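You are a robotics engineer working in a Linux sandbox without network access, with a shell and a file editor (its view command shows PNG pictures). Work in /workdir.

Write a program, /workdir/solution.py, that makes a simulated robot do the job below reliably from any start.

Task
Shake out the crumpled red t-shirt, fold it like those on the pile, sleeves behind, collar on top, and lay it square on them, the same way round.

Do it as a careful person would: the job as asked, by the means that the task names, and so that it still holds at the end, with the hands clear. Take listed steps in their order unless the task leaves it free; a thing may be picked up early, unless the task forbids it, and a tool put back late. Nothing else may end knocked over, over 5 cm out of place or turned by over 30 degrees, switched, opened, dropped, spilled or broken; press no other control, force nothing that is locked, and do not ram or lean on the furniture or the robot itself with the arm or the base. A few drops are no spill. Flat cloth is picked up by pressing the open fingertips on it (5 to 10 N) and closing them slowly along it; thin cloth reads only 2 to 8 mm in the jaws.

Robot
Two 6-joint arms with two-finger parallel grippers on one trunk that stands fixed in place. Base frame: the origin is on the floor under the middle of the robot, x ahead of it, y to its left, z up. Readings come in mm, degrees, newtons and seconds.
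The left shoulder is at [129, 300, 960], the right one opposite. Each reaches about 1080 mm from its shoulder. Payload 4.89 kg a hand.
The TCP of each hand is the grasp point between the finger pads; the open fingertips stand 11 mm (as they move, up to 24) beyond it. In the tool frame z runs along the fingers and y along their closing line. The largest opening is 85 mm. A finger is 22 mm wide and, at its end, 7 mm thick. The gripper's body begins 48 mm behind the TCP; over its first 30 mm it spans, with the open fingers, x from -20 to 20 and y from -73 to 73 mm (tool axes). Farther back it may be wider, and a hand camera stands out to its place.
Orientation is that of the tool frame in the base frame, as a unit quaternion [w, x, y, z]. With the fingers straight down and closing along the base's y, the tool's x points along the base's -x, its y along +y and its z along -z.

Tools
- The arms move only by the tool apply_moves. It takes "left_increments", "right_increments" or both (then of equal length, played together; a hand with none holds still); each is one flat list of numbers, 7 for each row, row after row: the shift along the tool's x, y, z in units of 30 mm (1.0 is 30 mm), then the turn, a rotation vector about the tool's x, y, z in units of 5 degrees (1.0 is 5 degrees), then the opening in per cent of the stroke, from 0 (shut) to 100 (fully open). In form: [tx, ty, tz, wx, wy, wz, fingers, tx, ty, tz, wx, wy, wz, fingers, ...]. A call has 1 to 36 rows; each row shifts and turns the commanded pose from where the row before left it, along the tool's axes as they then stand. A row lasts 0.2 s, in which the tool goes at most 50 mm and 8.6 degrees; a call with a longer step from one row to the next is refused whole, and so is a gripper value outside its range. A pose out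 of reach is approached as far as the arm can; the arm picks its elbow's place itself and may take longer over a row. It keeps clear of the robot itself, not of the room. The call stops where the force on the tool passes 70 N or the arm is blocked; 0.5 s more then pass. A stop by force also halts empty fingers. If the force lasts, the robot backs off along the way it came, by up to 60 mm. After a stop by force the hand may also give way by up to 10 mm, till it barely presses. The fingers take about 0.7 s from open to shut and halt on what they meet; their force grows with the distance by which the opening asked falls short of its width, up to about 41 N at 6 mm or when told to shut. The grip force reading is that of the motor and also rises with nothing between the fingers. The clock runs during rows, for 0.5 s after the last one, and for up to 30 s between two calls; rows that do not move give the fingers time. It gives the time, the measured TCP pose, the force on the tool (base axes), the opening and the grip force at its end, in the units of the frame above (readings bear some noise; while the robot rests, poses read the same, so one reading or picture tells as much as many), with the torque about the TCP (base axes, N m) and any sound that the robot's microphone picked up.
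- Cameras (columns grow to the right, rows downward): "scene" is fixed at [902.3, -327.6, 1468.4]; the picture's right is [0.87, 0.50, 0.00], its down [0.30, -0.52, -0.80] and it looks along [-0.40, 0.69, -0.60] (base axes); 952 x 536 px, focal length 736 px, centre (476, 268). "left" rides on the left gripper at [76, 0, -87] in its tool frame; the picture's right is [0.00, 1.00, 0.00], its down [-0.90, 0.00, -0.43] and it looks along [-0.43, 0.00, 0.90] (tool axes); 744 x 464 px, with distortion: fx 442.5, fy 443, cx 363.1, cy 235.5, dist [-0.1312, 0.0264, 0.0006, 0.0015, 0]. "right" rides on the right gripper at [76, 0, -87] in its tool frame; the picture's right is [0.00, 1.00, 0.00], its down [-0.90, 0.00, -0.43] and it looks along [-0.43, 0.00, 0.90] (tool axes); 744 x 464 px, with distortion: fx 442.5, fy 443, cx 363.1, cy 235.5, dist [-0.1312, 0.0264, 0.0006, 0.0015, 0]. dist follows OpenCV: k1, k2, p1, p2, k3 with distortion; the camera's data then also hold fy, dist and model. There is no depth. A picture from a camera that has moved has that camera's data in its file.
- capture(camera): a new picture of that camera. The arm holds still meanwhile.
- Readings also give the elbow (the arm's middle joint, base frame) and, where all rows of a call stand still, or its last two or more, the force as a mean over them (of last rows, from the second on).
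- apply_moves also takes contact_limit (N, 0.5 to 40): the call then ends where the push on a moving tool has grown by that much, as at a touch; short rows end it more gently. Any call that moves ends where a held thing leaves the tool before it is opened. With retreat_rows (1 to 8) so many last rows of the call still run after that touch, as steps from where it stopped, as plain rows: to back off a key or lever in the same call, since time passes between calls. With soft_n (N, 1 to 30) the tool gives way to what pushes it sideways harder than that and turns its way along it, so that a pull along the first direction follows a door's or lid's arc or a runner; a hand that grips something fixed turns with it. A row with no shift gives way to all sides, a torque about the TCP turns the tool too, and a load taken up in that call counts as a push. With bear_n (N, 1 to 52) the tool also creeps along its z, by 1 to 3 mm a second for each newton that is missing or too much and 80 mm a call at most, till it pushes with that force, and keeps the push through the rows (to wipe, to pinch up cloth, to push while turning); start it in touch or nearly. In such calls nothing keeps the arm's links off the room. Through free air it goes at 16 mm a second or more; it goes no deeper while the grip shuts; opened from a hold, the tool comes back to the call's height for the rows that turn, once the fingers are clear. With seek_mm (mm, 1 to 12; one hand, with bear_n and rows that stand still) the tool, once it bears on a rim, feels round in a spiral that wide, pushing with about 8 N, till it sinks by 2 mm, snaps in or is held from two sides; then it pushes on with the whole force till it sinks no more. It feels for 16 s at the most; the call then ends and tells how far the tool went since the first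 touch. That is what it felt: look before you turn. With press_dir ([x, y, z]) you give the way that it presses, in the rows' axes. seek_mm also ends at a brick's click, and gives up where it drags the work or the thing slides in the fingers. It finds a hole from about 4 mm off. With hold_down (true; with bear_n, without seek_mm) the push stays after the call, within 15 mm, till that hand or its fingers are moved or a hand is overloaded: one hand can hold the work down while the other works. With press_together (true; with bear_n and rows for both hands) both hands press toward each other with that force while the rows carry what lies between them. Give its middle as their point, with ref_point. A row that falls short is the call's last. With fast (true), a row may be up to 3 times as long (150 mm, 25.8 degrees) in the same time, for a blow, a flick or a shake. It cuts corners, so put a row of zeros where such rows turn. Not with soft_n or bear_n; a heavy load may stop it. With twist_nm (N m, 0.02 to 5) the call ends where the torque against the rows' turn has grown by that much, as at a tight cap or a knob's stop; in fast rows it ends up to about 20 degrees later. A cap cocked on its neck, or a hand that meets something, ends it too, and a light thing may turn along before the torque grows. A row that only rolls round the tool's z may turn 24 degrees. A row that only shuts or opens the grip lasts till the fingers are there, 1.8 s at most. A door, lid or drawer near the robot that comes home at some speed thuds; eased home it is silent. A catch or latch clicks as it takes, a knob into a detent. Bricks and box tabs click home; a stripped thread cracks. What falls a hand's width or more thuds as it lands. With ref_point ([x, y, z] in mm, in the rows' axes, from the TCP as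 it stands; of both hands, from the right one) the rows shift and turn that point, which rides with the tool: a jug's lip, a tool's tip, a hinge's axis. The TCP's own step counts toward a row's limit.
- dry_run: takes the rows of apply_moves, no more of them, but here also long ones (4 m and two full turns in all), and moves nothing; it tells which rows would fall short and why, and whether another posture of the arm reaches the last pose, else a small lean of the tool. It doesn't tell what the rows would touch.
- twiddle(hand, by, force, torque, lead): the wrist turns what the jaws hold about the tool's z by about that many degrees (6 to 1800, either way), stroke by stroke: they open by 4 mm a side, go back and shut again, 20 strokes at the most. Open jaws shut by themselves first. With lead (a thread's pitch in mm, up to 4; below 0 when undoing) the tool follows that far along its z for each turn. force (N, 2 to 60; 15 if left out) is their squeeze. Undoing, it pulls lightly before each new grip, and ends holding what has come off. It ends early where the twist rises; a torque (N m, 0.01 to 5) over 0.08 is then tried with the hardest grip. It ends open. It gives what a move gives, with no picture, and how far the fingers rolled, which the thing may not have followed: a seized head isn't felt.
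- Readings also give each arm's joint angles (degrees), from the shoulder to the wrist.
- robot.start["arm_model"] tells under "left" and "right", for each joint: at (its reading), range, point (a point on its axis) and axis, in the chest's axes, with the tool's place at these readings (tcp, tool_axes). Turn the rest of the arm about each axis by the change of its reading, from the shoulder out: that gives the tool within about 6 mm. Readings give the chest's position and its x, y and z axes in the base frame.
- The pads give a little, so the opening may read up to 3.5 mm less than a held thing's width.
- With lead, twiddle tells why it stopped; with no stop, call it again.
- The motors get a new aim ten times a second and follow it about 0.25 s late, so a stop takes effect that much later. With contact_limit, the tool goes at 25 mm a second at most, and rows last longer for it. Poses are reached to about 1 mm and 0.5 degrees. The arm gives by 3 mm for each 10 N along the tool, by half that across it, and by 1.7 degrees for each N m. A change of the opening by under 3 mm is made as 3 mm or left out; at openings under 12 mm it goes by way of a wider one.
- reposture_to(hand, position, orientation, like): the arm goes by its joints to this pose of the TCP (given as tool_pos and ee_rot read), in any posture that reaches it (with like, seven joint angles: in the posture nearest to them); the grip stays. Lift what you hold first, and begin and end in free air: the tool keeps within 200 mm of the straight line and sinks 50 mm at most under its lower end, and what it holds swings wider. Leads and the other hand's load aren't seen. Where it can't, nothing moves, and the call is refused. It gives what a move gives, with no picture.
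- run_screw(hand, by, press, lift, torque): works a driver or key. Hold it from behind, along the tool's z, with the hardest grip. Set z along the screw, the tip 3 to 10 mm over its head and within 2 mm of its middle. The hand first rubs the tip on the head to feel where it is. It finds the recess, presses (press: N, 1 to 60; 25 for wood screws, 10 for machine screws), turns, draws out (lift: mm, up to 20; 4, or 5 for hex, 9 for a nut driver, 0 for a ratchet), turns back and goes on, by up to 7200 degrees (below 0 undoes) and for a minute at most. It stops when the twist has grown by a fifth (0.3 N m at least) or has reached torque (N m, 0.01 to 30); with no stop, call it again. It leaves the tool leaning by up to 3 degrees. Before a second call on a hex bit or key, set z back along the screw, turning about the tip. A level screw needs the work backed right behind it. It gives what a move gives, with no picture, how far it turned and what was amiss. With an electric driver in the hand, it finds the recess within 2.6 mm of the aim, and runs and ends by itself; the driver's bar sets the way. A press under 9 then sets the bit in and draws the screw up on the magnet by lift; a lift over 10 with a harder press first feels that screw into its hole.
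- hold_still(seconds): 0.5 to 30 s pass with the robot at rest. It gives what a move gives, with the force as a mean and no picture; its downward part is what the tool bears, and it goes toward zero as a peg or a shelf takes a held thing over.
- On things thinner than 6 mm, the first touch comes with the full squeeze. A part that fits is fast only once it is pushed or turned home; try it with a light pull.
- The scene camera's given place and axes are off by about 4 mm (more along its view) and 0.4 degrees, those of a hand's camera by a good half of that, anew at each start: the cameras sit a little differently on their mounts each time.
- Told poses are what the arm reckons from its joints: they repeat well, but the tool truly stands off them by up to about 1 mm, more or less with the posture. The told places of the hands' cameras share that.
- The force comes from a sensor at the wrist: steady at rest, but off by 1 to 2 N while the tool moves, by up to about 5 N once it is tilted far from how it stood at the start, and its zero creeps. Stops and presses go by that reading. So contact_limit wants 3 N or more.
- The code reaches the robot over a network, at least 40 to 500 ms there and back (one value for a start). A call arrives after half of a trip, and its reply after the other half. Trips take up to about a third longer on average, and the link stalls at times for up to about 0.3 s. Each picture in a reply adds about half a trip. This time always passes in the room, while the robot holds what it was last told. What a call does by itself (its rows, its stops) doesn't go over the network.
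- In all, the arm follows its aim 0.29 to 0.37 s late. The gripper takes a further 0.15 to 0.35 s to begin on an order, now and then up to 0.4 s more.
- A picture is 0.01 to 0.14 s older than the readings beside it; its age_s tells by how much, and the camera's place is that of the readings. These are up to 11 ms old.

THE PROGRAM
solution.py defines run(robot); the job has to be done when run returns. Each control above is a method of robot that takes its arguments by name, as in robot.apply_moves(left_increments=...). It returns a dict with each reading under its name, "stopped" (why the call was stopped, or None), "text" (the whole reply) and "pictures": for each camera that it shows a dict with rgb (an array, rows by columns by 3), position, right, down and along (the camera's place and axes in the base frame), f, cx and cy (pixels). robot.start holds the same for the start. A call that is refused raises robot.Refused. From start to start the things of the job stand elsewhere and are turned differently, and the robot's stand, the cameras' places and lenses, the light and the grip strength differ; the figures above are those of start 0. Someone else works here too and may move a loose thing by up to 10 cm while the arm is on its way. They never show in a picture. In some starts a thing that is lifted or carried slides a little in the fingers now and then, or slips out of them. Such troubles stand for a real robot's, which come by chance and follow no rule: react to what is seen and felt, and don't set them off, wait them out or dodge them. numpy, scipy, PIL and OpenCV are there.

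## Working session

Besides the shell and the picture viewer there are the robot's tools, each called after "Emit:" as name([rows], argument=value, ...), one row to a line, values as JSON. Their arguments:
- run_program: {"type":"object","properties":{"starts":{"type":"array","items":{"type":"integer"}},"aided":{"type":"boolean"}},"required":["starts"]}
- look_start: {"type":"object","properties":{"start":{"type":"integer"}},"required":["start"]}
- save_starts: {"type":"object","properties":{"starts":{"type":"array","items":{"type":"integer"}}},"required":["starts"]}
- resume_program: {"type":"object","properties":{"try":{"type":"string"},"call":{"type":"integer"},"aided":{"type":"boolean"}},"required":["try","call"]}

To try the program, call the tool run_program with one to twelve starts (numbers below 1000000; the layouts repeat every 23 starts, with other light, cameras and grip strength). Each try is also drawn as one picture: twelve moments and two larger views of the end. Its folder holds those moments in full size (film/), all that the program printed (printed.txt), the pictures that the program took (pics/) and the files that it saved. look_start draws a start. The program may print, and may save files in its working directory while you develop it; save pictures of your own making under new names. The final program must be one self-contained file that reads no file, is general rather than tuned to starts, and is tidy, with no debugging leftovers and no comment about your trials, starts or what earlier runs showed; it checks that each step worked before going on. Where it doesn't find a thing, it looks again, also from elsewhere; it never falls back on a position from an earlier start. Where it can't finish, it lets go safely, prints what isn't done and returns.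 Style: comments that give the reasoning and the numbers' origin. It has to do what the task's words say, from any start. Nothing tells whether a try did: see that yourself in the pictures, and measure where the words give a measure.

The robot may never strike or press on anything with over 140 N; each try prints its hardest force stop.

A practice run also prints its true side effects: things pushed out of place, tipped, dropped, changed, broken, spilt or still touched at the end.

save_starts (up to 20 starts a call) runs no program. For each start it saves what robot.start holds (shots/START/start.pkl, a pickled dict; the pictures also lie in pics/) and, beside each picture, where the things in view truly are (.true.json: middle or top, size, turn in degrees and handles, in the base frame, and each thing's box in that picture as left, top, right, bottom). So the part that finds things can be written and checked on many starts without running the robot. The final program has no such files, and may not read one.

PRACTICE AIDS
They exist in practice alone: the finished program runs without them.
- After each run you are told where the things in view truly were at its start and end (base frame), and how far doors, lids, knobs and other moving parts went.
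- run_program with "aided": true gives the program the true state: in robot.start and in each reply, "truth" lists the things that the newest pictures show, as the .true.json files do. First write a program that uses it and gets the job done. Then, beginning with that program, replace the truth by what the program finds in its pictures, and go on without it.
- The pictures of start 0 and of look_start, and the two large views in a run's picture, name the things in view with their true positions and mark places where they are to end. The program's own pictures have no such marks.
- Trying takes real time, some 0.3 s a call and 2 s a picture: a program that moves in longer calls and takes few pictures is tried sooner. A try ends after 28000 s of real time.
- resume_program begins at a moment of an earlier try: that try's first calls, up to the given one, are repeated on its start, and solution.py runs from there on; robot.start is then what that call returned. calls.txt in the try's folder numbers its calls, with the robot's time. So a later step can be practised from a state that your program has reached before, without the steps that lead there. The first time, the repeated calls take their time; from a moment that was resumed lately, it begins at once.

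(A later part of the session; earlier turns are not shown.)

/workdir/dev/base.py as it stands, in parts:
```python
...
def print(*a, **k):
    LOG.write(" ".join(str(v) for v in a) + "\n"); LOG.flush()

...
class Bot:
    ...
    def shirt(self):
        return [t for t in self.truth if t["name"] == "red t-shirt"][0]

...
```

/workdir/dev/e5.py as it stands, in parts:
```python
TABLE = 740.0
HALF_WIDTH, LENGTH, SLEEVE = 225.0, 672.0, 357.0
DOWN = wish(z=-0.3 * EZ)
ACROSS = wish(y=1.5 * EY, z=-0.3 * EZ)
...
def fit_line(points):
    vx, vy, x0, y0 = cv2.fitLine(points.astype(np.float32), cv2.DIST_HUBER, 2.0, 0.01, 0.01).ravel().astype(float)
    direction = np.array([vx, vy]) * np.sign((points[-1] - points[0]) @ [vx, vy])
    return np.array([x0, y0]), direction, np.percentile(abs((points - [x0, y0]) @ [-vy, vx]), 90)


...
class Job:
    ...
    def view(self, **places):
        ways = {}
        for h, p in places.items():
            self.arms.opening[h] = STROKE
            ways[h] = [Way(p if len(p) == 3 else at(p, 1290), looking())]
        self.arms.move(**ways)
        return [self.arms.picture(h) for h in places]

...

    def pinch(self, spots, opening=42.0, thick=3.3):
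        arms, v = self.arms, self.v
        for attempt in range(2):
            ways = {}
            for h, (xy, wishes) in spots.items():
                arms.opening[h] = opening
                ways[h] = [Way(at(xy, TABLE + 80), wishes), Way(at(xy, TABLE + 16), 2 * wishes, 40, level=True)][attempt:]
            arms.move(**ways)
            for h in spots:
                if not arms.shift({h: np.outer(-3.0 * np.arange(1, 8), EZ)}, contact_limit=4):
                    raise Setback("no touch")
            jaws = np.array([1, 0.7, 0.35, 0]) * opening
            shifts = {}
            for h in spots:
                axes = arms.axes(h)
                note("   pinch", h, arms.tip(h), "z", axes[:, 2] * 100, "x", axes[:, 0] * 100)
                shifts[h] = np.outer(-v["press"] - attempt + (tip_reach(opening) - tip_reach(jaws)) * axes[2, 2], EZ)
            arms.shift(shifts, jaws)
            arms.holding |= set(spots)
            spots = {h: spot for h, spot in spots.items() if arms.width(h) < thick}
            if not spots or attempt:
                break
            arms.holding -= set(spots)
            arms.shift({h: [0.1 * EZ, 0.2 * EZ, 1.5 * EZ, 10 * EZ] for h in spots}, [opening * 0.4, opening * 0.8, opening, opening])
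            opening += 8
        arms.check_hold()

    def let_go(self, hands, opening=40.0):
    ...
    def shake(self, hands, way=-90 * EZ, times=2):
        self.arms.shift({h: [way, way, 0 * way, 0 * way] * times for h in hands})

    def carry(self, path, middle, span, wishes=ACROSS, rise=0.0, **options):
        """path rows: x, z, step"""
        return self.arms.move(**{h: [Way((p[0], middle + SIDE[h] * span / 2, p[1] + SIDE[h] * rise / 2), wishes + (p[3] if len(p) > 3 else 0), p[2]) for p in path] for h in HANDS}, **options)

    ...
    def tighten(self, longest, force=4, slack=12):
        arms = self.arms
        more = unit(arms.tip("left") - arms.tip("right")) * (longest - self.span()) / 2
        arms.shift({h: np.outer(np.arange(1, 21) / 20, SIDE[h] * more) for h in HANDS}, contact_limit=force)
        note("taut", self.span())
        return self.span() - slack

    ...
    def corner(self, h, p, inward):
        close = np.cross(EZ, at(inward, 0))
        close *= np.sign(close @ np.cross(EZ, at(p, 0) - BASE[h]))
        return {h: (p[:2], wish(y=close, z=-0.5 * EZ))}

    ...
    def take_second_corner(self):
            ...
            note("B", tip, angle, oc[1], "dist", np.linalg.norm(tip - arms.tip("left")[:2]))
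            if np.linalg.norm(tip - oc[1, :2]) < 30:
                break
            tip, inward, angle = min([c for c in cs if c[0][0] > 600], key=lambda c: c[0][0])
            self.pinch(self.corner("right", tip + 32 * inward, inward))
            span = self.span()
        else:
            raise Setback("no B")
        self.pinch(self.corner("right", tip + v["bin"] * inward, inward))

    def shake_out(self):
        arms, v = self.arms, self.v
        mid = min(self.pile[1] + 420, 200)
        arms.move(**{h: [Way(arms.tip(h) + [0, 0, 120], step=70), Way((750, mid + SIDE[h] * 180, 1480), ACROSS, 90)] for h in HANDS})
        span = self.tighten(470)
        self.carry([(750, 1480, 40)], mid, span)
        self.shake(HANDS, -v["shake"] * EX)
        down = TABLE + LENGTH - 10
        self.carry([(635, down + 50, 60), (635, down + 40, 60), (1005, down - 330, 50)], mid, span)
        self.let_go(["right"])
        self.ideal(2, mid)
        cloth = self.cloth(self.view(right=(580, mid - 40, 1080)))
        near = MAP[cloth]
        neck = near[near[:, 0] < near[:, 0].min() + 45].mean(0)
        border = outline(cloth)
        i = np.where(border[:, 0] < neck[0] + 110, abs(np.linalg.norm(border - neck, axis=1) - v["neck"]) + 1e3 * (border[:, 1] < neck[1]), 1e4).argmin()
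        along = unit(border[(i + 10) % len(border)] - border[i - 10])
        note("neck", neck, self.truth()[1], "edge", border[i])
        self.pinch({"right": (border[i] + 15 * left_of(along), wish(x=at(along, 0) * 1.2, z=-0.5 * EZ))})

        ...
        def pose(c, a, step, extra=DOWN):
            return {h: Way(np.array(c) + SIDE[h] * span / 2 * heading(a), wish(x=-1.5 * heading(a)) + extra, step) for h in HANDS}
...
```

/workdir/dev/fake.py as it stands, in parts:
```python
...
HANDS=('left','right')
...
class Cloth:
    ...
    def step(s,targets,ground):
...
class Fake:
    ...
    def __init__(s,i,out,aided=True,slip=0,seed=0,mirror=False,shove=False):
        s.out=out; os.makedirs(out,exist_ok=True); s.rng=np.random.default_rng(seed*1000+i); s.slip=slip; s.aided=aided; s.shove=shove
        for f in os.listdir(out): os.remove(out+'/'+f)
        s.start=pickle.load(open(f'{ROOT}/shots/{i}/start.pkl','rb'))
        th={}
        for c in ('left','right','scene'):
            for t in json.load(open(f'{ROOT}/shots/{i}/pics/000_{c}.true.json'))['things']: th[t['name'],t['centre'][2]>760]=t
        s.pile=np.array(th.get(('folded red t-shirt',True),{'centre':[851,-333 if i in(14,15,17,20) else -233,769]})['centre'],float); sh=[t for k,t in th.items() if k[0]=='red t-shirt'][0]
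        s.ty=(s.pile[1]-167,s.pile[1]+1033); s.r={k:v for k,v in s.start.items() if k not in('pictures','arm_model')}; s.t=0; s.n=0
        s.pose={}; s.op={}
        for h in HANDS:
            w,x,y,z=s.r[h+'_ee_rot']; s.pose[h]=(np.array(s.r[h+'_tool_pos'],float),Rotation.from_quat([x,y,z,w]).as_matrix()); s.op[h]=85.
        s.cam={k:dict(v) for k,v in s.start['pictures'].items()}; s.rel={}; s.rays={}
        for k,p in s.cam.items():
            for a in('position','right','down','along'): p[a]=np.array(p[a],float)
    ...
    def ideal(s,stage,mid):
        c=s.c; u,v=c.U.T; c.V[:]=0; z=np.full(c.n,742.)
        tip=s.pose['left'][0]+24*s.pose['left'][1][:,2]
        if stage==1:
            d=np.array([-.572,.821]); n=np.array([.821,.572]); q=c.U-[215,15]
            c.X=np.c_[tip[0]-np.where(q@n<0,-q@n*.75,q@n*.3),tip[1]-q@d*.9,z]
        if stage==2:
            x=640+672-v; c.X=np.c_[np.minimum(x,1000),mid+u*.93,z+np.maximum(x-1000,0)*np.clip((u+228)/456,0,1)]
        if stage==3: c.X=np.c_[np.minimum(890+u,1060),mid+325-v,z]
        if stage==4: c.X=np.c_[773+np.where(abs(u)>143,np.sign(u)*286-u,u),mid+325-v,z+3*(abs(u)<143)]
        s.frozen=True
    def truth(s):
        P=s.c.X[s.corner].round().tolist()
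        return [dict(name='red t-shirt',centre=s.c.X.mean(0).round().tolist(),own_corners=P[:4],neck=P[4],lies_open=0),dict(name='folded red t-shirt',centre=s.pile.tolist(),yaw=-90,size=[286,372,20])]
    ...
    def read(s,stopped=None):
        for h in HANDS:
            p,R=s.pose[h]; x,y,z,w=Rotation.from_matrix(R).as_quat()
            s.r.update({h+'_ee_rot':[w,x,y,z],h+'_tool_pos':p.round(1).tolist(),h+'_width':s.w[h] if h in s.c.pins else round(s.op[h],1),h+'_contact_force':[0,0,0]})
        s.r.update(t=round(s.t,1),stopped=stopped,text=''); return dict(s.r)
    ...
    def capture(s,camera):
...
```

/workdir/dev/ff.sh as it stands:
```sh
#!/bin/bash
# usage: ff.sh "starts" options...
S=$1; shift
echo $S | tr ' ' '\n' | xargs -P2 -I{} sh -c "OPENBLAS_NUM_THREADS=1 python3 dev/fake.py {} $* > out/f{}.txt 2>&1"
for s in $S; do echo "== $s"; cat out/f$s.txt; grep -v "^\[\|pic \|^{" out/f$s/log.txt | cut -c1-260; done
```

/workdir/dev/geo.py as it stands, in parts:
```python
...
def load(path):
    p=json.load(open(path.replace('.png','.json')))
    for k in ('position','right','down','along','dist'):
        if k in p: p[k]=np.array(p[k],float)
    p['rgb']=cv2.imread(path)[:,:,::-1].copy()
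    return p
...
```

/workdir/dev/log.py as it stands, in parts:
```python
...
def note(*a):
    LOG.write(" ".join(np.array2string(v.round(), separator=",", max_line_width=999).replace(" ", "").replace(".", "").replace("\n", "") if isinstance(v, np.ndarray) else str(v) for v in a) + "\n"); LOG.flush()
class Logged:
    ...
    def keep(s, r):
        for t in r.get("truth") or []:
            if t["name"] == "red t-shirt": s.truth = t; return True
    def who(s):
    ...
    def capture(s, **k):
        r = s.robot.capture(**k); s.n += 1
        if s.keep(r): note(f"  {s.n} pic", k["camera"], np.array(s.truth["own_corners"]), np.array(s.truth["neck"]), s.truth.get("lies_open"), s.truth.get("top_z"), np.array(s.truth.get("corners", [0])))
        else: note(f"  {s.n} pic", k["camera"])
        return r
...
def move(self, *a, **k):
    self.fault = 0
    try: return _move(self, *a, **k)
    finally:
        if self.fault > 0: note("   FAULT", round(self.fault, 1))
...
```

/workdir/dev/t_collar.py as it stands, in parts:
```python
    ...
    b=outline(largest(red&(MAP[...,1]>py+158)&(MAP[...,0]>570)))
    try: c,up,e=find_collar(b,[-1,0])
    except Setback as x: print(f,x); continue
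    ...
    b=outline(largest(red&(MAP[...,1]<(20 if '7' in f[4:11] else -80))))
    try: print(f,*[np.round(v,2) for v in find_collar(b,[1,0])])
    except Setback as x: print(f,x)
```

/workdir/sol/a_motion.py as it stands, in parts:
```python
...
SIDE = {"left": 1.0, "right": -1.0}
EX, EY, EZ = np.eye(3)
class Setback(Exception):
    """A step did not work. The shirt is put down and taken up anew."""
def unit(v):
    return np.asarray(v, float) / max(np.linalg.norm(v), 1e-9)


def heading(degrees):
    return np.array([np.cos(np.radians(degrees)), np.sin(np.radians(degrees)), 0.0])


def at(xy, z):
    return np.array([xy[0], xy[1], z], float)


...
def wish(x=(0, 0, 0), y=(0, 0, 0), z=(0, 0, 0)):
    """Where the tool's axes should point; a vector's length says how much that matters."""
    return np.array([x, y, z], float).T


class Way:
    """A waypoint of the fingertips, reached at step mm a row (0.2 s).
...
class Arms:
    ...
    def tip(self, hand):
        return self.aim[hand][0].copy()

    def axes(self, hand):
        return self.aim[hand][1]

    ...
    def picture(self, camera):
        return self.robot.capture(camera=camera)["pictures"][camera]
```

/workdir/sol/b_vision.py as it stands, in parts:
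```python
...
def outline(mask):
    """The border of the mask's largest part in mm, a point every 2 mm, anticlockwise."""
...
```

View /workdir/out/a.png

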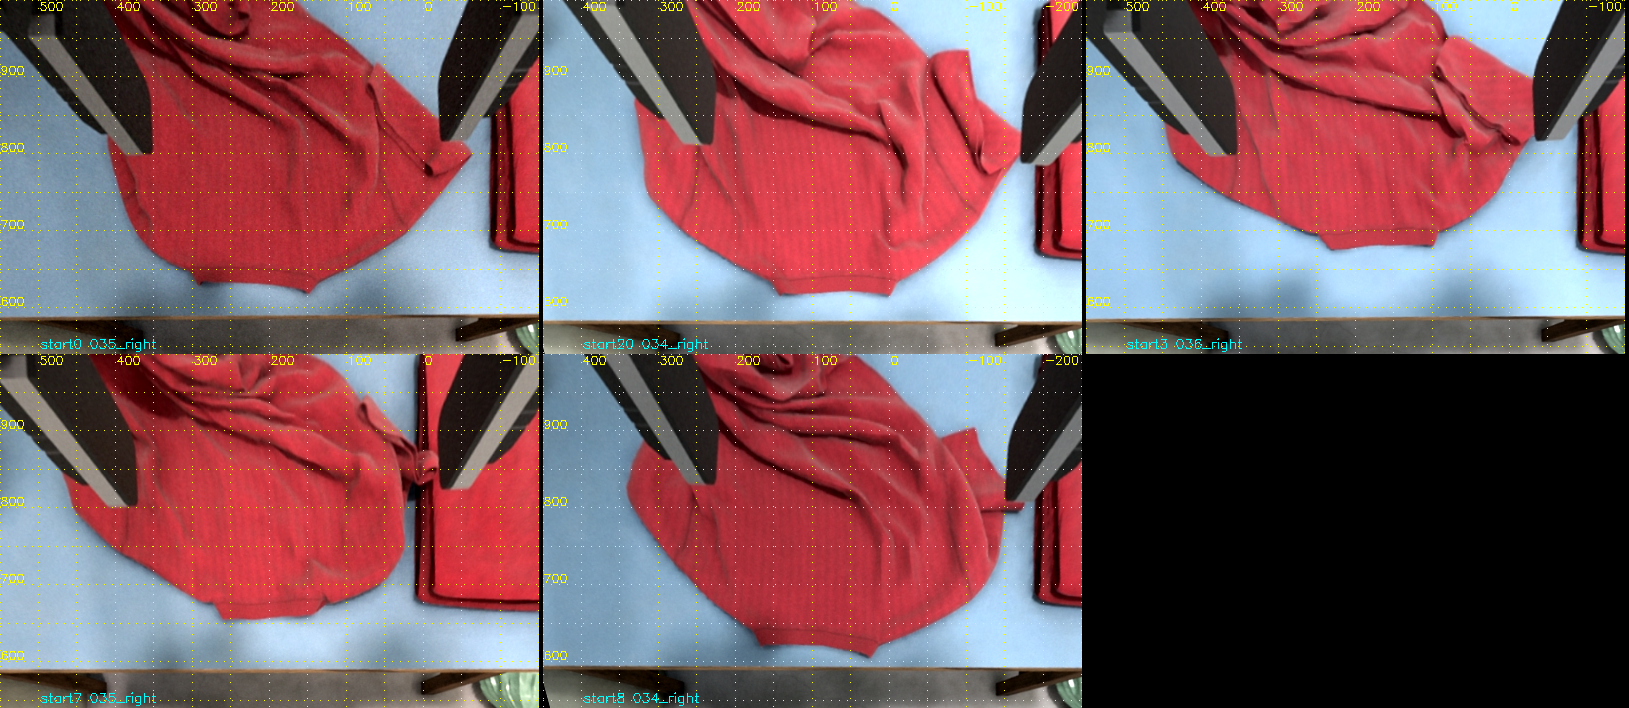

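```bash
cd /workdir && cat > dev/collar.py <<'EOF'
# The shirt's top edge as (across from its middle, back from the collar's tips), measured on the flat shirt.
TOP_EDGE = np.array([(0, 10), (40, 7), (72, 0), (85, 22), (139, 39), (192, 59), (357, 164)], float)


def left_of(direction):
    return np.array([-direction[1], direction[0]])


def on_top_edge(middle, up, across):
    return middle + np.multiply.outer(across, left_of(up)) - np.multiply.outer(np.interp(np.abs(across), *TOP_EDGE.T), up)


def find_collar(border, near, expected):
    """The middle between the collar's tips, the way it points, and the misfit in mm."""
    nearest = spatial.cKDTree(border)

    def misfit(pose):
        return nearest.query(on_top_edge(pose[:2], heading(pose[2])[:2], np.arange(-104.0, 105.0, 4.0)))[0].mean()

    poses = []
    for i in np.flatnonzero(np.linalg.norm(border - near, axis=1) < 90):
        up = left_of(unit(border[i - 28] - border[(i + 28) % len(border)]))
        if up @ expected > 0.8:
            poses.append(np.r_[border[i] + 9 * up, np.degrees(np.arctan2(up[1], up[0]))])
    if not poses:
        raise Setback("the collar does not show")
    start = min(poses, key=misfit)
    fit = optimize.minimize(misfit, start, method="Nelder-Mead",
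                            options=dict(initial_simplex=start + 3 * np.eye(4, 3), xatol=0.3, fatol=0.02))
    return fit.x[:2], heading(fit.x[2])[:2], fit.fun
EOF
python3 - <<'EOF'
import re
s=open('dev/t_collar.py').read()
s=s.replace("find_collar(b,[-1,0])","find_collar(b,b[b[:,0]<b[:,0].min()+45].mean(0),[-1,0])").replace("find_collar(b,[1,0])","find_collar(b,b[b[:,0]>b[:,0].max()-30].mean(0),[1,0])")
open('dev/t_collar.py','w').write(s)
EOF
python3 dev/t_collar.py
```

```text
011_start0/pics/035 [624. 220.] [-100.    6.] 1.5 [ 1.  2.  8. 13. 18. 23. 28.] [ 3.  1.  5. 13. 25. 37. 50.]
011_start20/pics/034 [615.  71.] [-100.   -1.] 1.9 [ 2.  7. 13. 19. 26. 33. 40.] [ 3.  6. 10. 14. 18. 21. 24.]
011_start3/pics/036 [676. 167.] [-100.   -6.] 2.8 [ 3.  6. 12. 19. 29. 41. 50.] [ 5.  7. 11. 13. 16. 17. 17.]
011_start7/pics/035 [669. 116.] [-93. -37.] 3.5 [ 1.  9. 25. 41. 56. 71. 85.] [ 1.  3.  3. 21. 31. 40. 48.]
011_start8/pics/034 [614.  96.] [-99.  11.] 1.0 [ 1.  5.  9. 14. 19. 24. 29.] [ 0.  5.  9. 14. 21. 27. 31.]
012_start0/pics/045 [622. 176.] [-100.    0.] 1.3 [ 2.  2.  6. 13. 25. 39. 52.] [ 0.  4.  9. 12. 14. 15. 15.]
012_start1/pics/043 [613. 181.] [-100.    1.] 1.3 [ 1.  3.  7. 14. 21. 31. 42.] [ 5. 16. 27. 38. 50. 61. 71.]
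012_start3/pics/043 [570. 182.] [-100.    2.] 1.1 [ 0.  3.  7. 13. 21. 31. 41.] [ 2.  8. 16. 26. 38. 49. 59.]
012_start0/pics/003 [1012.91 -223.2 ] [1.   0.03] 3.76
012_start1/pics/003 [1012.32 -231.41] [1.   0.04] 3.71
012_start3/pics/003 [1014.8  -226.59] [1.   0.05] 3.78
011_start7/pics/003 [1018.5  -123.82] [1.   0.02] 3.91
011_start8/pics/003 [1016.93 -323.99] [1.   0.02] 3.71
011_start20/pics/003 [1006.67 -324.05] [1.   0.02] 3.8
```

```bash
cd /workdir && sed -i 's/< 90):/< 60):/; s/up @ expected > 0.8/up @ expected > 0.94/' dev/collar.py && python3 dev/t_collar.py | sed -n 4p && python3 - <<'EOF'
s=open('dev/e5.py').read()
head=s[:s.index("    def shake_out(self):")]
head=head.replace('''def left_of(direction):
    return np.array([-direction[1], direction[0]])


''','')
new='''    def pair(self, poses, span, along, x_axis, **options):
        """poses: (middle point, step[, azimuth of the line from the right hand to the left[, lean]])"""
        ways = {h: [] for h in HANDS}
        for p in poses:
            line = heading(p[2] if len(p) > 2 else along)
            for h in HANDS:
                ways[h].append(Way(np.array(p[0]) + SIDE[h] * span / 2 * line, wish(x=1.5 * x_axis[h] * line) + (p[3] if len(p) > 3 else DOWN), p[1]))
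        return self.arms.move(**ways, **options)

    def shake_out(self):
        arms, v = self.arms, self.v
        mid = min(self.pile[1] + 440, 230)
        arms.move(**{h: [Way(arms.tip(h) + [0, 0, 120], step=70), Way((800, mid + SIDE[h] * 180, 1480), ACROSS, 90)] for h in HANDS})
        span = self.tighten(470)
        self.carry([(800, 1480, 40)], mid, span)
        self.shake(HANDS, -v["shake"] * EX)
        down = TABLE + LENGTH - 10
        if v["dab"]:
            self.carry([(950, down + 30, 50), (650, down - 300, 60), (690, down + 30, 50)], mid, span)
            arms.picture("scene")
        self.carry([(680, down + 40, 60), (680, down + 30, 60), (1020, down - 320, 50), (1020, 860, 70)], mid, span)
        self.let_go(HANDS)
        self.ideal(2, mid)
        self.mid = mid

    def fold_in_half(self):
        arms, v = self.arms, self.v
        mid = self.mid
        cloth = self.cloth(self.view(left=(620, mid + 330, 1200), right=(590, mid - 10, 1100))[1:])
        border = outline(cloth)
        neck, up, error = find_collar(border, border[border[:, 0] < border[:, 0].min() + 45].mean(0), [-1, 0])
        spots = {}
        for h in HANDS:
            ideal = on_top_edge(neck, up, -SIDE[h] * v["hold"])
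            i = np.linalg.norm(border - ideal, axis=1).argmin()
            along = unit(border[(i + 10) % len(border)] - border[i - 10])
            note("shoulder", h, neck, up * 100, error, border[i], np.linalg.norm(border[i] - ideal))
            spots[h] = (border[i] + 15 * left_of(along), wish(x=1.2 * at(unit(along + left_of(up)), 0), z=-0.5 * EZ))
        self.pinch(spots)
        span = self.span()
        x_axis = {h: -1 for h in HANDS}
        theta = v["theta"]
        d, along = heading(theta), theta + 90
        inset = np.interp(v["hold"], *TOP_EDGE.T) + 24
        hang = LENGTH + 8 - inset
        if theta == 0:
            end = np.array([615 + 355 - inset, self.pile[1] + 385, TABLE])
        else:
            end = np.array([765, self.pile[1] + 143 + 25 + inset, TABLE])
        high = end - 80 * d + (hang + 70) * EZ
        self.pair([((arms.tip("left") + arms.tip("right")) / 2 + [20, 0, 130], 60, 90), (high, 80, along)], span - 10, along, x_axis)
        span = self.tighten(2 * v["hold"] + 50, 3, 8)
        self.pair([(high, 40)], span, along, x_axis)
        self.shake(HANDS, -v["shake2"] * d)
        arms.picture("scene")
        hem = inset - 43 + v["hem"]
        turn = -(355 - inset) + 10
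        def spot(s, h): return end + s * d + h * EZ
        lean = wish(z=1.0 * unit(-d - EZ))
        self.pair([(spot(hem + v["drag"], hang + 25), 40), (spot(hem + v["drag"], hang + 20), 40), (spot(hem + v["drag"], hang + 15), 40), (spot(hem - 60, hang - 60), 45), (spot(turn, hang + turn - hem), 45)], span, along, x_axis)
        arms.picture("scene")
        self.pair([(spot(-45, 62), 45, along, lean), (spot(0, 24), 25, along, lean)], span, along, x_axis)
        self.let_go(HANDS, 30)
        self.packet = (end + inset * d)[:2], d[:2]
        self.ideal(5, self.packet)

    def fold_onto_pile(self):
        arms, v = self.arms, self.v
        neck, up = self.packet
        c = neck - 178 * up
        if v["theta"] == 0:
            pictures = self.view(left=(650, c[1] + 330, 1270), right=(630, c[1] - 30, 1200))
        else:
            pictures = self.view(left=(650, c[1] + 200, 1270), right=(630, c[1] - 170, 1200))
        cloth = self.cloth(pictures, TABLE + 8)
        border = outline(cloth)
        neck, up, error = find_collar(border, neck, up)
        local = (border - neck) @ np.array([up, left_of(up)]).T
        fold = border[(local[:, 0] < -250) & (abs(local[:, 1]) < 160)]
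        point, along, wobble = fit_line(fold)
        note("packet", self.packet[0], neck, up * 100, error, "fold", left_of(along) * 100, wobble, (neck - point) @ left_of(along))
        up = left_of(along) * np.sign(left_of(along) @ up)
        length = (neck - point) @ up
        side = -1 if v["theta"] == 0 else 1
        line = neck + side * 141 * left_of(up)
        a, b = v["in"]
        x_axis = v["xaxis"]
        spots = {"right": line - a * up, "left": line - (length - b) * up}
        self.pinch({h: (p, wish(x=-1.5 * x_axis[h] * at(up, 0), z=-EZ)) for h, p in spots.items()}, v["hop"], v["thick"], v["press2"])
        span = (length - a - b) * 1.03
        a0 = np.degrees(np.arctan2(up[1], up[0])) + 180
        ridge = v["hop"] / 2
        top = 781.0
        x = self.pile[0] - 5 + (b - a) / 2
        fall = 143 + SLEEVE - ridge
        c = (spots["left"] + spots["right"]) / 2
        def spot(t, h): return np.array([x, self.pile[1] + side * (141 - t), top + h])
        turn = 282 - ridge + v["extra"]
        t0 = 282 + turn - fall
        self.pair([(at(c, 880), 40, a0)], span, 180, x_axis)
        arms.picture("scene")
        self.pair([(at(c, top + fall + 50), 60, a0), (spot(t0 - 40, fall + 70), 60, 180)], span, 180, x_axis)
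        self.shake(HANDS, v["shake3"] * side * EY)
        arms.picture("scene")
        self.pair([(spot(t0 - 40, fall + 50), 40), (spot(t0 - 40, fall + 45), 40), (spot(t0 - 40, fall + 40), 40), (spot(272, turn + 10), 45)], span, 180, x_axis)
        arms.picture("scene")
        lean = wish(z=2 * unit(-1.3 * side * EY - EZ))
        self.pair([(spot(ridge + 38, 62), 45, 180, lean), (spot(ridge - 7, 26), 25, 180, lean)], span, 180, x_axis)
        for h in HANDS: note("   end", h, "z", arms.axes(h)[:, 2] * 100, "x", arms.axes(h)[:, 0] * 100)
        arms.picture("scene")
        self.let_go(HANDS, 30)
        py = self.pile[1]
        self.view(left=(700, py + 380, 1150), right=(660, py, 1200))
        arms.picture("scene")

BASEV = dict(depth=660, shake=90, bin=30, press=1.3, dab=True, hold=150, theta=0, shake2=60, hem=0, drag=50, hop=54, thick=4.6, press2=3.0, extra=38, shake3=50,
             xaxis=dict(left=-1, right=1))
BASEV["in"] = (70, 35)
S2 = dict(theta=-90, xaxis=dict(left=-1, right=-1))
VARS = {758: dict(hold=170), 773: dict(S2, hold=170, press2=4.0), 760: dict(dab=False, hold=140, hop=46, press2=4.0, shake2=100),
        799: dict(S2, hold=150, hop=62), 789: dict(hold=190, hop=62), 743: dict(S2, hold=150, shake2=0)}
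STAGES = ["survey", "take_first_corner", "take_second_corner", "shake_out", "fold_in_half", "fold_onto_pile"]

def run(robot):
    robot = Logged(robot)
    c = robot.truth["centre"][0]
    job = Job(robot, {**BASEV, **VARS[min(VARS, key=lambda k: abs(k - c))]})
    note(job.v)
    try:
        for stage in STAGES:
            getattr(job, stage)()
    except Exception:
        note(traceback.format_exc())
        for c in ("scene", "left", "right"): robot.capture(camera=c)
'''
head=head.replace("def pinch(self, spots, opening=42.0, thick=3.3):","def pinch(self, spots, opening=42.0, thick=3.3, press=1.3):").replace('-v["press"] - attempt','-press - attempt')
head=head.replace('''self.pinch(self.corner("right", tip + v["bin"] * inward, inward))''','''self.pinch(self.corner("right", tip + v["bin"] * inward, inward), 50, 3.3, 2.3)''')
open('dev/e6.py','w').write(head+new)
f=open('dev/fake.py').read()
f=f.replace("        s.frozen=True\n","""        if stage==5:
            n,d=mid; l=np.array([-d[1],d[0]]); back=672-v; back=np.where(back>355,710-back,back)
            c.X=np.c_[n-np.outer(back,d)+np.outer(u,l),z+3*(672-v<355)]
        s.frozen=True
""",1)
f=f.replace("x=640+672-v; c.X=np.c_[np.minimum(x,1000),mid+u*.93,z+np.maximum(x-1000,0)*np.clip((u+228)/456,0,1)]","x=660+672-v; c.X=np.c_[np.minimum(x,1020),mid+u*.97,z]")
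open('dev/fake.py','w').write(f)
EOF
cat sol/a_motion.py sol/b_vision.py dev/collar.py dev/log.py dev/e6.py > solution.py; bash dev/ff.sh "0 1 8 20 7 3"
```

```text
011_start7/pics/035 [655. 191.] [-100.   -4.] 4.6 [ 1.  2.  5. 14. 26. 38. 53.] [ 3.  7. 13. 19. 25. 27. 27.]
== 0
  WARN call 62 right reach [ 911. -111.  915.] j=[  16.   75.    0.    2.  -15. -100.] slack=-6 gap=69
start 0: t=120 real=45 x [-177.  158.] y [-125.  190.] neck [150.  26.  12.]
room 592.0 1288.0 798.0 [851,-233] [662,-376] [1018,-90]
   pinch left [863,186,741] z [0,0,-100] x [-81,-59,-0]
B [745,182] 104.2698012664391 [743,182,742] dist 348.73510175115774
   pinch right [775,177,744] z [17,-2,-98] x [-98,9,-17]
taut 365.53449566005037
shoulder left [660,206] [-100,-0] 0.9608401679540651 [705,355] 1.9836408596718023
shoulder right [660,206] [-100,-0] 0.9608401679540651 [706,58] 2.8221690707836338
   pinch left [719,350,741] z [-0,0,-100] x [-24,-97,-0]
   pinch right [720,63,741] z [-0,0,-100] x [11,-99,-0]
taut 295.3331744065382
packet [765,-65] [764,-64] [-0,-100] 0.6960455373083725 fold [-0,-100] 0.0005257578086786599 346.4735188953752
   pinch right [905,5,747] z [2,34,-94] x [-5,-94,-34]
   pinch left [905,247,741] z [0,0,-100] x [-7,-100,-0]
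   end left z [-14,-85,-50] x [81,-39,43]
   end right z [26,-22,-94] x [94,-16,30]
== 1
  WARN call 62 right reach [ 922. -107.  906.] j=[  16.   76.    0.    4.  -16. -117.] slack=-2 gap=45
start 1: t=120 real=46 x [-180.  163.] y [-130.  149.] neck [153.  29.  12.]
room 592.0 1288.0 798.0 [853,-233] [664,-376] [1018,-90]
   pinch left [847,124,741] z [0,0,-100] x [-96,-29,-0]
B [745,182] 104.26048124990382 [743,182,742] dist 348.7808728654341
   pinch right [775,177,744] z [17,-2,-98] x [-98,9,-17]
taut 365.4345009998472
shoulder left [660,207] [-100,0] 0.976131579182363 [706,357] 1.8524477490797782
shoulder right [660,207] [-100,0] 0.976131579182363 [706,58] 3.0188288720937995
   pinch left [720,351,741] z [-0,0,-100] x [-23,-97,-0]
   pinch right [720,63,741] z [-0,0,-100] x [11,-99,-0]
taut 300.05179409248035
packet [765,-65] [764,-64] [0,-100] 0.6750245794134562 fold [0,-100] 2.3942408806898136e-05 346.26253739646324
   pinch right [905,6,747] z [2,34,-94] x [-5,-94,-34]
   pinch left [905,247,741] z [0,0,-100] x [-7,-100,-0]
   end left z [-14,-85,-50] x [81,-39,43]
   end right z [26,-22,-94] x [94,-16,30]
== 8
  WARN call 41 left reach [ 909. -173. 1378.] j=[-25.  67.   0.  90.  10. -75.] slack=-5 gap=112
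  WARN call 62 right reach [ 924. -196.  905.] j=[  13.   77.    0.   -2.  -26. -126.] slack=-6 gap=48
start 8: t=120 real=45 x [-178.  154.] y [-144.  221.] neck [144.  41.  12.]
room 592.0 1288.0 698.0 [853,-334] [664,-478] [1018,-190]
   pinch left [833,37,741] z [0,0,-100] x [-100,-6,-0]
B [745,80] 103.72869168201348 [743,81,742] dist 349.58874864610436
   pinch right [775,75,741] z [0,-0,-100] x [-98,18,-0]
taut 365.60802428913263
shoulder left [660,107] [-100,-0] 1.0374954874830193 [706,256] 2.7603966456617965
shoulder right [660,107] [-100,-0] 1.0374954874830193 [705,-41] 2.173966889055923
   pinch left [720,251,741] z [0,-0,-100] x [-25,-97,0]
   pinch right [719,-36,741] z [-0,0,-100] x [13,-99,-0]
taut 295.5356815314501
   FAULT 5.6
packet [765,-166] [764,-165] [-0,-100] 0.6719057549951715 fold [0,-100] 0.5724917386781933 347.379048742102
   pinch right [905,-95,741] z [0,-0,-100] x [-3,-100,0]
   pinch left [905,147,741] z [-0,-0,-100] x [-5,-100,0]
   end left z [-22,-84,-50] x [78,-46,43]
   end right z [23,-44,-87] x [97,2,25]
== 20
  WARN call 41 left reach [ 909. -173. 1378.] j=[-25.  67.   0.  90.  10. -75.] slack=-5 gap=112
  WARN call 62 right reach [ 922. -196.  905.] j=[  13.   77.    0.   -2.  -26. -126.] slack=-5 gap=48
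start 20: t=120 real=46 x [-185.  167.] y [-152.  193.] neck [153.  34.  12.]
room 592.0 1288.0 698.0 [851,-334] [662,-478] [1018,-190]
   pinch left [841,25,741] z [0,0,-100] x [-84,-55,-0]
B [744,80] 104.41718875833662 [743,81,742] dist 349.90851284675125
   pinch right [774,75,741] z [0,0,-100] x [-98,18,-0]
taut 365.5080670491102
shoulder left [660,107] [-100,0] 0.9978020968367746 [706,257] 2.378062620407979
shoulder right [660,107] [-100,0] 0.9978020968367746 [706,-43] 2.6675261906809093
   pinch left [720,252,741] z [0,0,-100] x [-25,-97,-0]
   pinch right [720,-38,741] z [0,0,-100] x [13,-99,-0]
taut 296.8557385864583
   FAULT 6.1
packet [765,-166] [764,-165] [-0,-100] 0.6404151578986864 fold [0,-100] 0.7450083074314352 347.40242807852513
   pinch right [905,-95,741] z [0,0,-100] x [-3,-100,-0]
   pinch left [905,147,741] z [-0,0,-100] x [-5,-100,-0]
   end left z [-22,-84,-50] x [78,-46,43]
   end right z [24,-44,-87] x [97,3,25]
== 7
  WARN call 39 right reach [ 939.  126. 1393.] j=[ 22.  66.   0.  90.  10. -90.] slack=-10 gap=169
  WARN call 53 left reach [ 705. -262. 1328.] j=[-29.  55.   0.  40.  33. 138.] slack=-9 gap=111
start 7: t=115 real=42 x [-175.  157.] y [-152.  129.] neck [133. -39.  12.]
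room 592.0 1288.0 898.0 [853,-133] [664,-276] [1018,10]
   pinch left [854,198,741] z [0,0,-100] x [-97,-25,-0]
B [745,282] 104.69390378681364 [743,282,742] dist 348.63950163566807
   pinch right [775,277,750] z [64,-1,-77] x [-77,1,-64]
taut 365.499454894295
shoulder left [661,229] [-100,-0] 0.9350545827972627 [701,368] 2.511798262636967
shoulder right [661,229] [-100,-0] 0.9350545827972627 [702,90] 2.3627862710241563
   pinch left [715,363,741] z [0,0,-100] x [-22,-98,-0]
   pinch right [717,96,741] z [0,0,-100] x [14,-99,0]
taut 260.67097171614245
   FAULT 36.8
packet [970,252] [968,253] [100,0] 0.7363640817668274 fold [100,-0] 6.273458754189802e-06 347.9897903946025
   pinch right [898,112,747] z [23,25,-94] x [-64,-69,-34]
   pinch left [655,112,741] z [0,0,-100] x [100,5,0]
   end left z [33,8,-94] x [94,-4,33]
   end right z [6,76,-64] x [-100,8,-0]
== 3
  WARN call 62 right reach [ 922. -107.  906.] j=[  16.   76.    0.    4.  -16. -117.] slack=-2 gap=45
start 3: t=120 real=45 x [-178.  158.] y [-141.  220.] neck [150.  31.  12.]
room 592.0 1288.0 798.0 [853,-233] [664,-376] [1018,-90]
   pinch left [893,206,741] z [0,0,-100] x [-60,-80,-0]
B [745,182] 103.42602103242649 [743,182,742] dist 349.67166604640295
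   pinch right [774,176,744] z [17,-2,-98] x [-98,9,-17]
taut 365.4345065456031
shoulder left [661,208] [-100,-0] 1.0001231744371066 [713,378] 2.392348887472324
shoulder right [661,208] [-100,-0] 1.0001231744371066 [712,39] 1.2451123753702498
   pinch left [727,373,741] z [-0,0,-100] x [-20,-98,-0]
   pinch right [726,44,741] z [-0,0,-100] x [8,-100,-0]
taut 332.61838781544543
packet [765,-65] [764,-64] [-0,-100] 0.6669584715843543 fold [-0,-100] 6.15920707002956e-05 346.31606949801164
   pinch right [904,6,747] z [2,34,-94] x [-5,-94,-34]
   pinch left [904,247,741] z [-0,-0,-100] x [-7,-100,0]
   end left z [-14,-85,-50] x [81,-39,43]
   end right z [26,-22,-94] x [94,-16,30]
```

```bash
cd /workdir && python3 - <<'EOF'
import json
for i in range(23):
    for c in ('left','right','scene'):
        t=[t for t in json.load(open(f'shots/{i}/pics/000_{c}.true.json'))['things'] if t['name']=='red t-shirt']
        if t: print(i,t[0]['own_corners'][0][:2],end='; '); break
s=open('dev/e6.py').read()
s=s.replace("end = np.array([765, self.pile[1] + 143 + 25 + inset, TABLE])","end = np.array([760, max(self.pile[1] + 143 + 25 + inset, -15), TABLE])")
s=s.replace('S2 = dict(theta=-90, xaxis=dict(left=-1, right=-1))','S2 = dict(theta=-90, xaxis=dict(left=1, right=1))')
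a=s.index("VARS = {"); b=s.index("STAGES =")
s=s[:a]+'''VARS = {(867, 195): dict(hold=170), (853, 131): dict(S2, hold=170, press2=4.0), (894, 215): dict(S2, dab=False, hold=140, hop=46, press2=4.0, shake2=100),
        A7: dict(S2, hold=150, hop=62), (841, 43): dict(hold=150, hop=62), A20: dict(S2, hold=190, shake2=0)}
'''+s[b:]
g=lambda i:str(tuple(int(v) for v in [t for c in ('left','right','scene') for t in json.load(open(f'shots/{i}/pics/000_{c}.true.json'))['things'] if t['name']=='red t-shirt'][0]['own_corners'][0][:2]))
s=s.replace('A7',g(7)).replace('A20',g(20))
s=s.replace('''c = robot.truth["centre"][0]''','''c = np.array(robot.truth["own_corners"][0][:2])''').replace("key=lambda k: abs(k - c)","key=lambda k: np.linalg.norm(k - c)")
open('dev/e6.py','w').write(s)
EOF
cat sol/a_motion.py sol/b_vision.py dev/collar.py dev/log.py dev/e6.py > solution.py; bash dev/ff.sh "0 1 8 20 7 3" | grep -v "^room\|^B \|^shoulder"; head -1 -q out/f{0,1,8,20,7,3}/log.txt | cut -c1-140
```

```text
0 [867.0, 195.0]; 1 [853.0, 131.0]; 2 [852.0, 103.0]; 3 [894.0, 215.0]; 4 [930.0, 111.0]; 5 [873.0, 106.0]; 6 [929.0, 133.0]; 7 [861.0, 204.0]; 8 [841.0, 43.0]; 9 [939.0, 219.0]; 10 [941.0, 184.0]; 11 [805.0, 186.0]; 12 [962.0, 244.0]; 13 [840.0, 253.0]; 14 [868.0, 8.0]; 15 [907.0, 37.0]; 16 [856.0, 109.0]; 17 [884.0, 37.0]; 18 [850.0, 193.0]; 19 [881.0, 208.0]; 20 [845.0, 33.0]; 21 [846.0, 163.0]; 22 [862.0, 165.0]; == 0
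  WARN call 55 left reach [ 703. -362. 1324.] j=[-32.  64.   0.  62.  43. 125.] slack=-12 gap=107
start 0: t=121 real=41 x [-182.  166.] y [-149.  151.] neck [156. -38.  12.]
   pinch left [863,186,741] z [0,0,-100] x [-81,-59,-0]
   pinch right [775,177,744] z [17,-2,-98] x [-98,9,-17]
taut 365.53449566005037
   pinch left [727,370,741] z [-0,0,-100] x [-20,-98,-0]
   pinch right [727,42,741] z [-0,0,-100] x [21,-98,-0]
taut 332.1729769752268
packet [970,152] [968,153] [100,0] 0.6534774089687673 fold [100,-0] 1.081129978105236e-05 348.0282478579884
   pinch right [898,12,744] z [13,12,-98] x [-73,-66,-17]
   pinch left [655,12,741] z [-0,-0,-100] x [100,-8,-0]
   end left z [47,-17,-87] x [87,-5,48]
   end right z [14,75,-64] x [-98,19,-0]
== 1
start 1: t=119 real=42 x [-172.  166.] y [-132.  174.] neck [155.  26.  12.]
   pinch left [847,124,741] z [0,0,-100] x [-96,-29,-0]
   pinch right [775,177,744] z [17,-2,-98] x [-98,9,-17]
taut 365.4345009998472
   pinch left [727,370,741] z [-0,0,-100] x [-20,-98,-0]
   pinch right [727,42,741] z [-0,0,-100] x [8,-100,-0]
taut 331.94298765111415
packet [760,-65] [759,-65] [0,-100] 0.7013537326946503 fold [-0,-100] 3.997618364159086e-05 346.5380157379434
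   pinch right [900,5,744] z [5,17,-98] x [31,94,17]
   pinch left [900,247,741] z [-0,-0,-100] x [-6,100,-0]
   end left z [7,-76,-64] x [-100,-10,-0]
   end right z [26,-22,-94] x [-97,-10,-24]
== 8
start 8: t=119 real=48 x [-178.  173.] y [-142.  185.] neck [168.  40.  12.]
   pinch left [833,37,741] z [0,0,-100] x [-100,-6,-0]
   pinch right [775,75,741] z [0,-0,-100] x [-98,18,-0]
taut 365.60802428913263
   pinch left [735,288,741] z [0,-0,-100] x [-32,-95,0]
   pinch right [734,-75,741] z [-0,0,-100] x [21,-98,-0]
taut 364.809212134493
packet [760,-97] [759,-97] [-0,-100] 0.6969159342339667 fold [0,-100] 5.913318428342675e-05 346.59641954976627
   pinch right [900,-27,744] z [1,17,-98] x [8,98,17]
   pinch left [900,215,741] z [0,0,-100] x [-2,100,0]
   end left z [1,-77,-64] x [-100,-1,-0]
   end right z [23,-44,-87] x [-96,-26,-13]
== 20
start 20: t=119 real=49 x [-184.  164.] y [-130.  157.] neck [155.  40.  12.]
   pinch left [841,25,741] z [0,0,-100] x [-84,-55,-0]
   pinch right [774,75,741] z [0,0,-100] x [-98,18,-0]
taut 365.5080670491102
   pinch left [735,289,741] z [0,0,-100] x [-32,-95,-0]
   pinch right [734,-75,741] z [0,0,-100] x [21,-98,-0]
taut 365.11292910936515
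packet [760,-97] [759,-97] [-0,-100] 0.6789090687567301 fold [0,-100] 3.355271622673263e-05 346.7405026356614
   pinch right [900,-27,744] z [1,17,-98] x [8,98,17]
   pinch left [900,215,741] z [-0,0,-100] x [-2,100,0]
   end left z [1,-77,-64] x [-100,-1,-0]
   end right z [24,-44,-87] x [-96,-26,-13]
== 7
  WARN call 25 right reach [ 950.   53. 1432.] j=[18. 63.  0. 90. 10. 15.] slack=-2 gap=274
  WARN call 41 right reach [ 977.   90. 1370.] j=[ 19.  68.   0.  90.  10. -90.] slack=-15 gap=226
  WARN call 55 left reach [ 705. -262. 1324.] j=[-29.  55.   0.  40.  33. 138.] slack=-7 gap=112
start 7: t=121 real=43 x [-183.  168.] y [-159.  143.] neck [160. -33.  12.]
   pinch left [854,198,741] z [0,0,-100] x [-97,-25,-0]
   pinch right [775,277,750] z [64,-1,-77] x [-77,1,-64]
taut 365.499454894295
   FAULT 3.1
   pinch left [727,394,741] z [0,-0,-100] x [-17,-99,-0]
   pinch right [727,66,741] z [0,0,-100] x [11,-99,-0]
taut 332.57271561177527
   FAULT 15.6
packet [970,252] [968,253] [100,-0] 0.7562693892758975 fold [100,0] 2.7913221280163408e-05 348.3066500030869
   pinch right [898,112,747] z [23,25,-94] x [-64,-69,-34]
   pinch left [655,112,741] z [0,0,-100] x [100,5,0]
   end left z [33,8,-94] x [94,-4,33]
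   end right z [6,76,-64] x [-100,8,-0]
== 3
  WARN call 37 right reach [ 629.  178. 1427.] j=[24. 45.  0. 29. 43. 24.] slack=-11 gap=93
start 3: t=114 real=44 x [-184.  176.] y [-124.  164.] neck [158. 100.  12.]
   pinch left [893,206,741] z [0,0,-100] x [-60,-80,-0]
   pinch right [774,176,744] z [17,-2,-98] x [-98,9,-17]
taut 365.4345065456031
   pinch left [717,342,741] z [-0,-0,-100] x [-25,-97,0]
   pinch right [716,74,741] z [-0,0,-100] x [12,-99,-0]
taut 269.07004680017997
packet [760,-65] [759,-65] [-0,-100] 0.6994408788982086 fold [0,-100] 2.9322483181912915e-05 346.58223390598465
   pinch right [900,5,744] z [5,17,-98] x [31,94,17]
   pinch left [900,247,741] z [0,0,-100] x [-6,100,0]
   end left z [8,-76,-64] x [-99,-10,-0]
   end right z [26,-22,-94] x [-96,-10,-24]
{'depth': 660, 'shake': 90, 'bin': 30, 'press': 1.3, 'dab': True, 'hold': 170, 'theta': 0, 'shake2': 60, 'hem': 0, 'drag': 50, 'hop': 54, 't
{'depth': 660, 'shake': 90, 'bin': 30, 'press': 1.3, 'dab': True, 'hold': 170, 'theta': -90, 'shake2': 60, 'hem': 0, 'drag': 50, 'hop': 54, 
{'depth': 660, 'shake': 90, 'bin': 30, 'press': 1.3, 'dab': True, 'hold': 190, 'theta': -90, 'shake2': 0, 'hem': 0, 'drag': 50, 'hop': 54, '
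{'depth': 660, 'shake': 90, 'bin': 30, 'press': 1.3, 'dab': True, 'hold': 190, 'theta': -90, 'shake2': 0, 'hem': 0, 'drag': 50, 'hop': 54, '
{'depth': 660, 'shake': 90, 'bin': 30, 'press': 1.3, 'dab': True, 'hold': 170, 'theta': 0, 'shake2': 60, 'hem': 0, 'drag': 50, 'hop': 54, 't
{'depth': 660, 'shake': 90, 'bin': 30, 'press': 1.3, 'dab': False, 'hold': 140, 'theta': -90, 'shake2': 100, 'hem': 0, 'drag': 50, 'hop': 46
```

```bash
cd /workdir && python3 - <<'EOF'
s=open('dev/e6.py').read()
s=s.replace("(867, 195): dict(hold=170)","(867, 195): dict(S2, hold=170)").replace("dict(S2, hold=170, press2=4.0)","dict(S2, hold=170, press2=4.5, drag=90)").replace("(841, 43): dict(hold=150, hop=62)","(841, 43): dict(S2, hold=150, hop=62, press2=4.5, shake2=30, shake3=80)")
open('dev/e6.py','w').write(s)
EOF
cat sol/a_motion.py sol/b_vision.py dev/collar.py dev/log.py dev/e6.py > solution.py; bash dev/ff.sh "7 5" | grep -v "^room\|^B \|^shoulder"
```

```text
== 7
  WARN call 25 right reach [ 950.   53. 1432.] j=[18. 63.  0. 90. 10. 15.] slack=-2 gap=274
  WARN call 39 right reach [ 598.  250. 1415.] j=[32. 47.  0. 39. 34. 41.] slack=-1 gap=181
start 7: t=119 real=49 x [-179.  159.] y [-133.  156.] neck [148.  48.  12.]
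   pinch left [854,198,741] z [0,0,-100] x [-97,-25,-0]
   pinch right [775,277,750] z [64,-1,-77] x [-77,1,-64]
taut 365.499454894295
   FAULT 3.1
   pinch left [727,394,741] z [0,-0,-100] x [-17,-99,-0]
   pinch right [727,66,741] z [0,0,-100] x [11,-99,-0]
taut 332.48290992258467
packet [760,35] [759,35] [0,-100] 0.7007533422560038 fold [0,-100] 3.4196053536519086e-05 346.5038627169352
   pinch right [900,105,747] z [11,49,-87] x [19,84,50]
   pinch left [900,347,741] z [0,0,-100] x [-4,100,0]
   end left z [15,-75,-64] x [-98,-19,-0]
   end right z [47,-18,-87] x [-88,-21,-43]
== 5
start 5: t=119 real=48 x [-183.  160.] y [-136.  228.] neck [149.  25.  12.]
   pinch left [867,99,741] z [0,0,-100] x [-96,-27,-0]
   pinch right [774,126,741] z [0,-0,-100] x [-99,13,-0]
taut 365.50000095420063
   pinch left [727,321,741] z [-0,-0,-100] x [-27,-96,0]
   pinch right [727,-8,741] z [0,-0,-100] x [16,-99,0]
taut 329.7560671073708
packet [760,-90] [759,-89] [0,-100] 0.6260050176725193 fold [-0,-100] 7.693287871153641e-05 347.1358387600625
   pinch right [900,-19,744] z [1,17,-98] x [8,98,17]
   pinch left [900,223,741] z [-0,0,-100] x [-3,100,0]
   end left z [7,-86,-50] x [-100,-9,-0]
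   end right z [43,-25,-87] x [-88,-31,-35]
```

Emit:
run_program(starts=[0,1,3,7,8,20], aided=true)

```text
start 0: the program ran to its end; ended at 171 s after 65 calls; force stops 0; side effects: none; picture: runs/014_start0/film.png
truly, at the start (base frame, mm): red t-shirt middle [758.0, 295.0, 774.0], its own corners (two of the hem, then the upper outer ends) [[867.0, 195.0, 742.0], [879.0, 365.0, 742.0], [770.0, 276.0, 777.0], [700.0, 189.0, 789.0]], the middle of its top edge [769.0, 349.0, 802.0], 15% lying open; folded red t-shirt middle [851.0, -233.0, 769.0], turned -89.0 degrees; folded red t-shirt middle [857.0, -228.0, 749.0], turned -91.0 degrees
truly, at the end (base frame, mm): red t-shirt middle [827.0, -243.0, 794.0], its own corners (two of the hem, then the upper outer ends) [[1041.0, -173.0, 768.0], [930.0, -270.0, 785.0], [915.0, -282.0, 780.0], [769.0, -305.0, 792.0]], the middle of its top edge [927.0, -153.0, 813.0], 30% lying open

start 1: the program ran to its end; ended at 155 s after 65 calls; force stops 0; side effects: none; picture: runs/014_start1/film.png
truly, at the start (base frame, mm): red t-shirt middle [773.0, 256.0, 774.0], its own corners (two of the hem, then the upper outer ends) [[853.0, 131.0, 742.0], [909.0, 291.0, 742.0], [780.0, 234.0, 777.0], [690.0, 169.0, 790.0]], the middle of its top edge [799.0, 305.0, 802.0], 15% lying open
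truly, at the end (base frame, mm): red t-shirt middle [833.0, -239.0, 793.0], its own corners (two of the hem, then the upper outer ends) [[986.0, -236.0, 781.0], [988.0, -387.0, 775.0], [834.0, -340.0, 780.0], [856.0, -323.0, 788.0]], the middle of its top edge [916.0, -123.0, 811.0], 28% lying open

start 3: the program ran to its end; ended at 159 s after 67 calls; force stops 0; side effects: none; picture: runs/014_start3/film.png
truly, at the start (base frame, mm): red t-shirt middle [760.0, 278.0, 774.0], its own corners (two of the hem, then the upper outer ends) [[894.0, 215.0, 742.0], [856.0, 380.0, 742.0], [777.0, 263.0, 777.0], [736.0, 160.0, 790.0]], the middle of its top edge [755.0, 333.0, 802.0], 15% lying open
truly, at the end (base frame, mm): red t-shirt middle [801.0, -240.0, 800.0], its own corners (two of the hem, then the upper outer ends) [[988.0, -190.0, 790.0], [947.0, -246.0, 781.0], [759.0, -227.0, 780.0], [657.0, -126.0, 767.0]], the middle of its top edge [751.0, -326.0, 850.0], 27% lying open

start 7: the program ran to its end; ended at 166 s after 65 calls; force stops 0; side effects: none; picture: runs/014_start7/film.png
truly, at the start (base frame, mm): red t-shirt middle [799.0, 338.0, 774.0], its own corners (two of the hem, then the upper outer ends) [[861.0, 204.0, 742.0], [939.0, 355.0, 742.0], [803.0, 316.0, 777.0], [705.0, 264.0, 789.0]], the middle of its top edge [831.0, 384.0, 802.0], 15% lying open; folded red t-shirt middle [851.0, -133.0, 769.0], turned -89.0 degrees; folded red t-shirt middle [857.0, -128.0, 749.0], turned -91.0 degrees
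truly, at the end (base frame, mm): red t-shirt middle [834.0, -131.0, 794.0], its own corners (two of the hem, then the upper outer ends) [[1030.0, -84.0, 781.0], [972.0, -235.0, 781.0], [910.0, -207.0, 780.0], [795.0, -205.0, 780.0]], the middle of its top edge [939.0, -21.0, 809.0], 28% lying open

start 8: the program ran to its end; ended at 185 s after 77 calls; force stops 0; side effects: none; picture: runs/014_start8/film.png
truly, at the start (base frame, mm): red t-shirt middle [789.0, 181.0, 774.0], its own corners (two of the hem, then the upper outer ends) [[841.0, 43.0, 742.0], [930.0, 188.0, 742.0], [791.0, 159.0, 777.0], [690.0, 114.0, 790.0]], the middle of its top edge [824.0, 224.0, 802.0], 15% lying open; folded red t-shirt middle [851.0, -333.0, 769.0], turned -89.0 degrees
truly, at the end (base frame, mm): red t-shirt middle [832.0, -328.0, 794.0], its own corners (two of the hem, then the upper outer ends) [[1010.0, -267.0, 787.0], [953.0, -490.0, 772.0], [843.0, -259.0, 780.0], [777.0, -152.0, 746.0]], the middle of its top edge [945.0, -378.0, 798.0], 28% lying open

start 20: the program ran to its end; ended at 128 s after 54 calls; force stops 0; side effects: none; picture: runs/014_start20/film.png
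truly, at the start (base frame, mm): red t-shirt middle [743.0, 140.0, 774.0], its own corners (two of the hem, then the upper outer ends) [[845.0, 33.0, 742.0], [870.0, 201.0, 742.0], [754.0, 120.0, 777.0], [678.0, 39.0, 789.0]], the middle of its top edge [759.0, 193.0, 802.0], 15% lying open
truly, at the end (base frame, mm): red t-shirt middle [805.0, -3.0, 754.0], its own corners (two of the hem, then the upper outer ends) [[1024.0, -105.0, 742.0], [602.0, -140.0, 742.0], [562.0, -37.0, 672.0], [1045.0, 50.0, 744.0]], the middle of its top edge [834.0, 22.0, 774.0], 31% lying open
```

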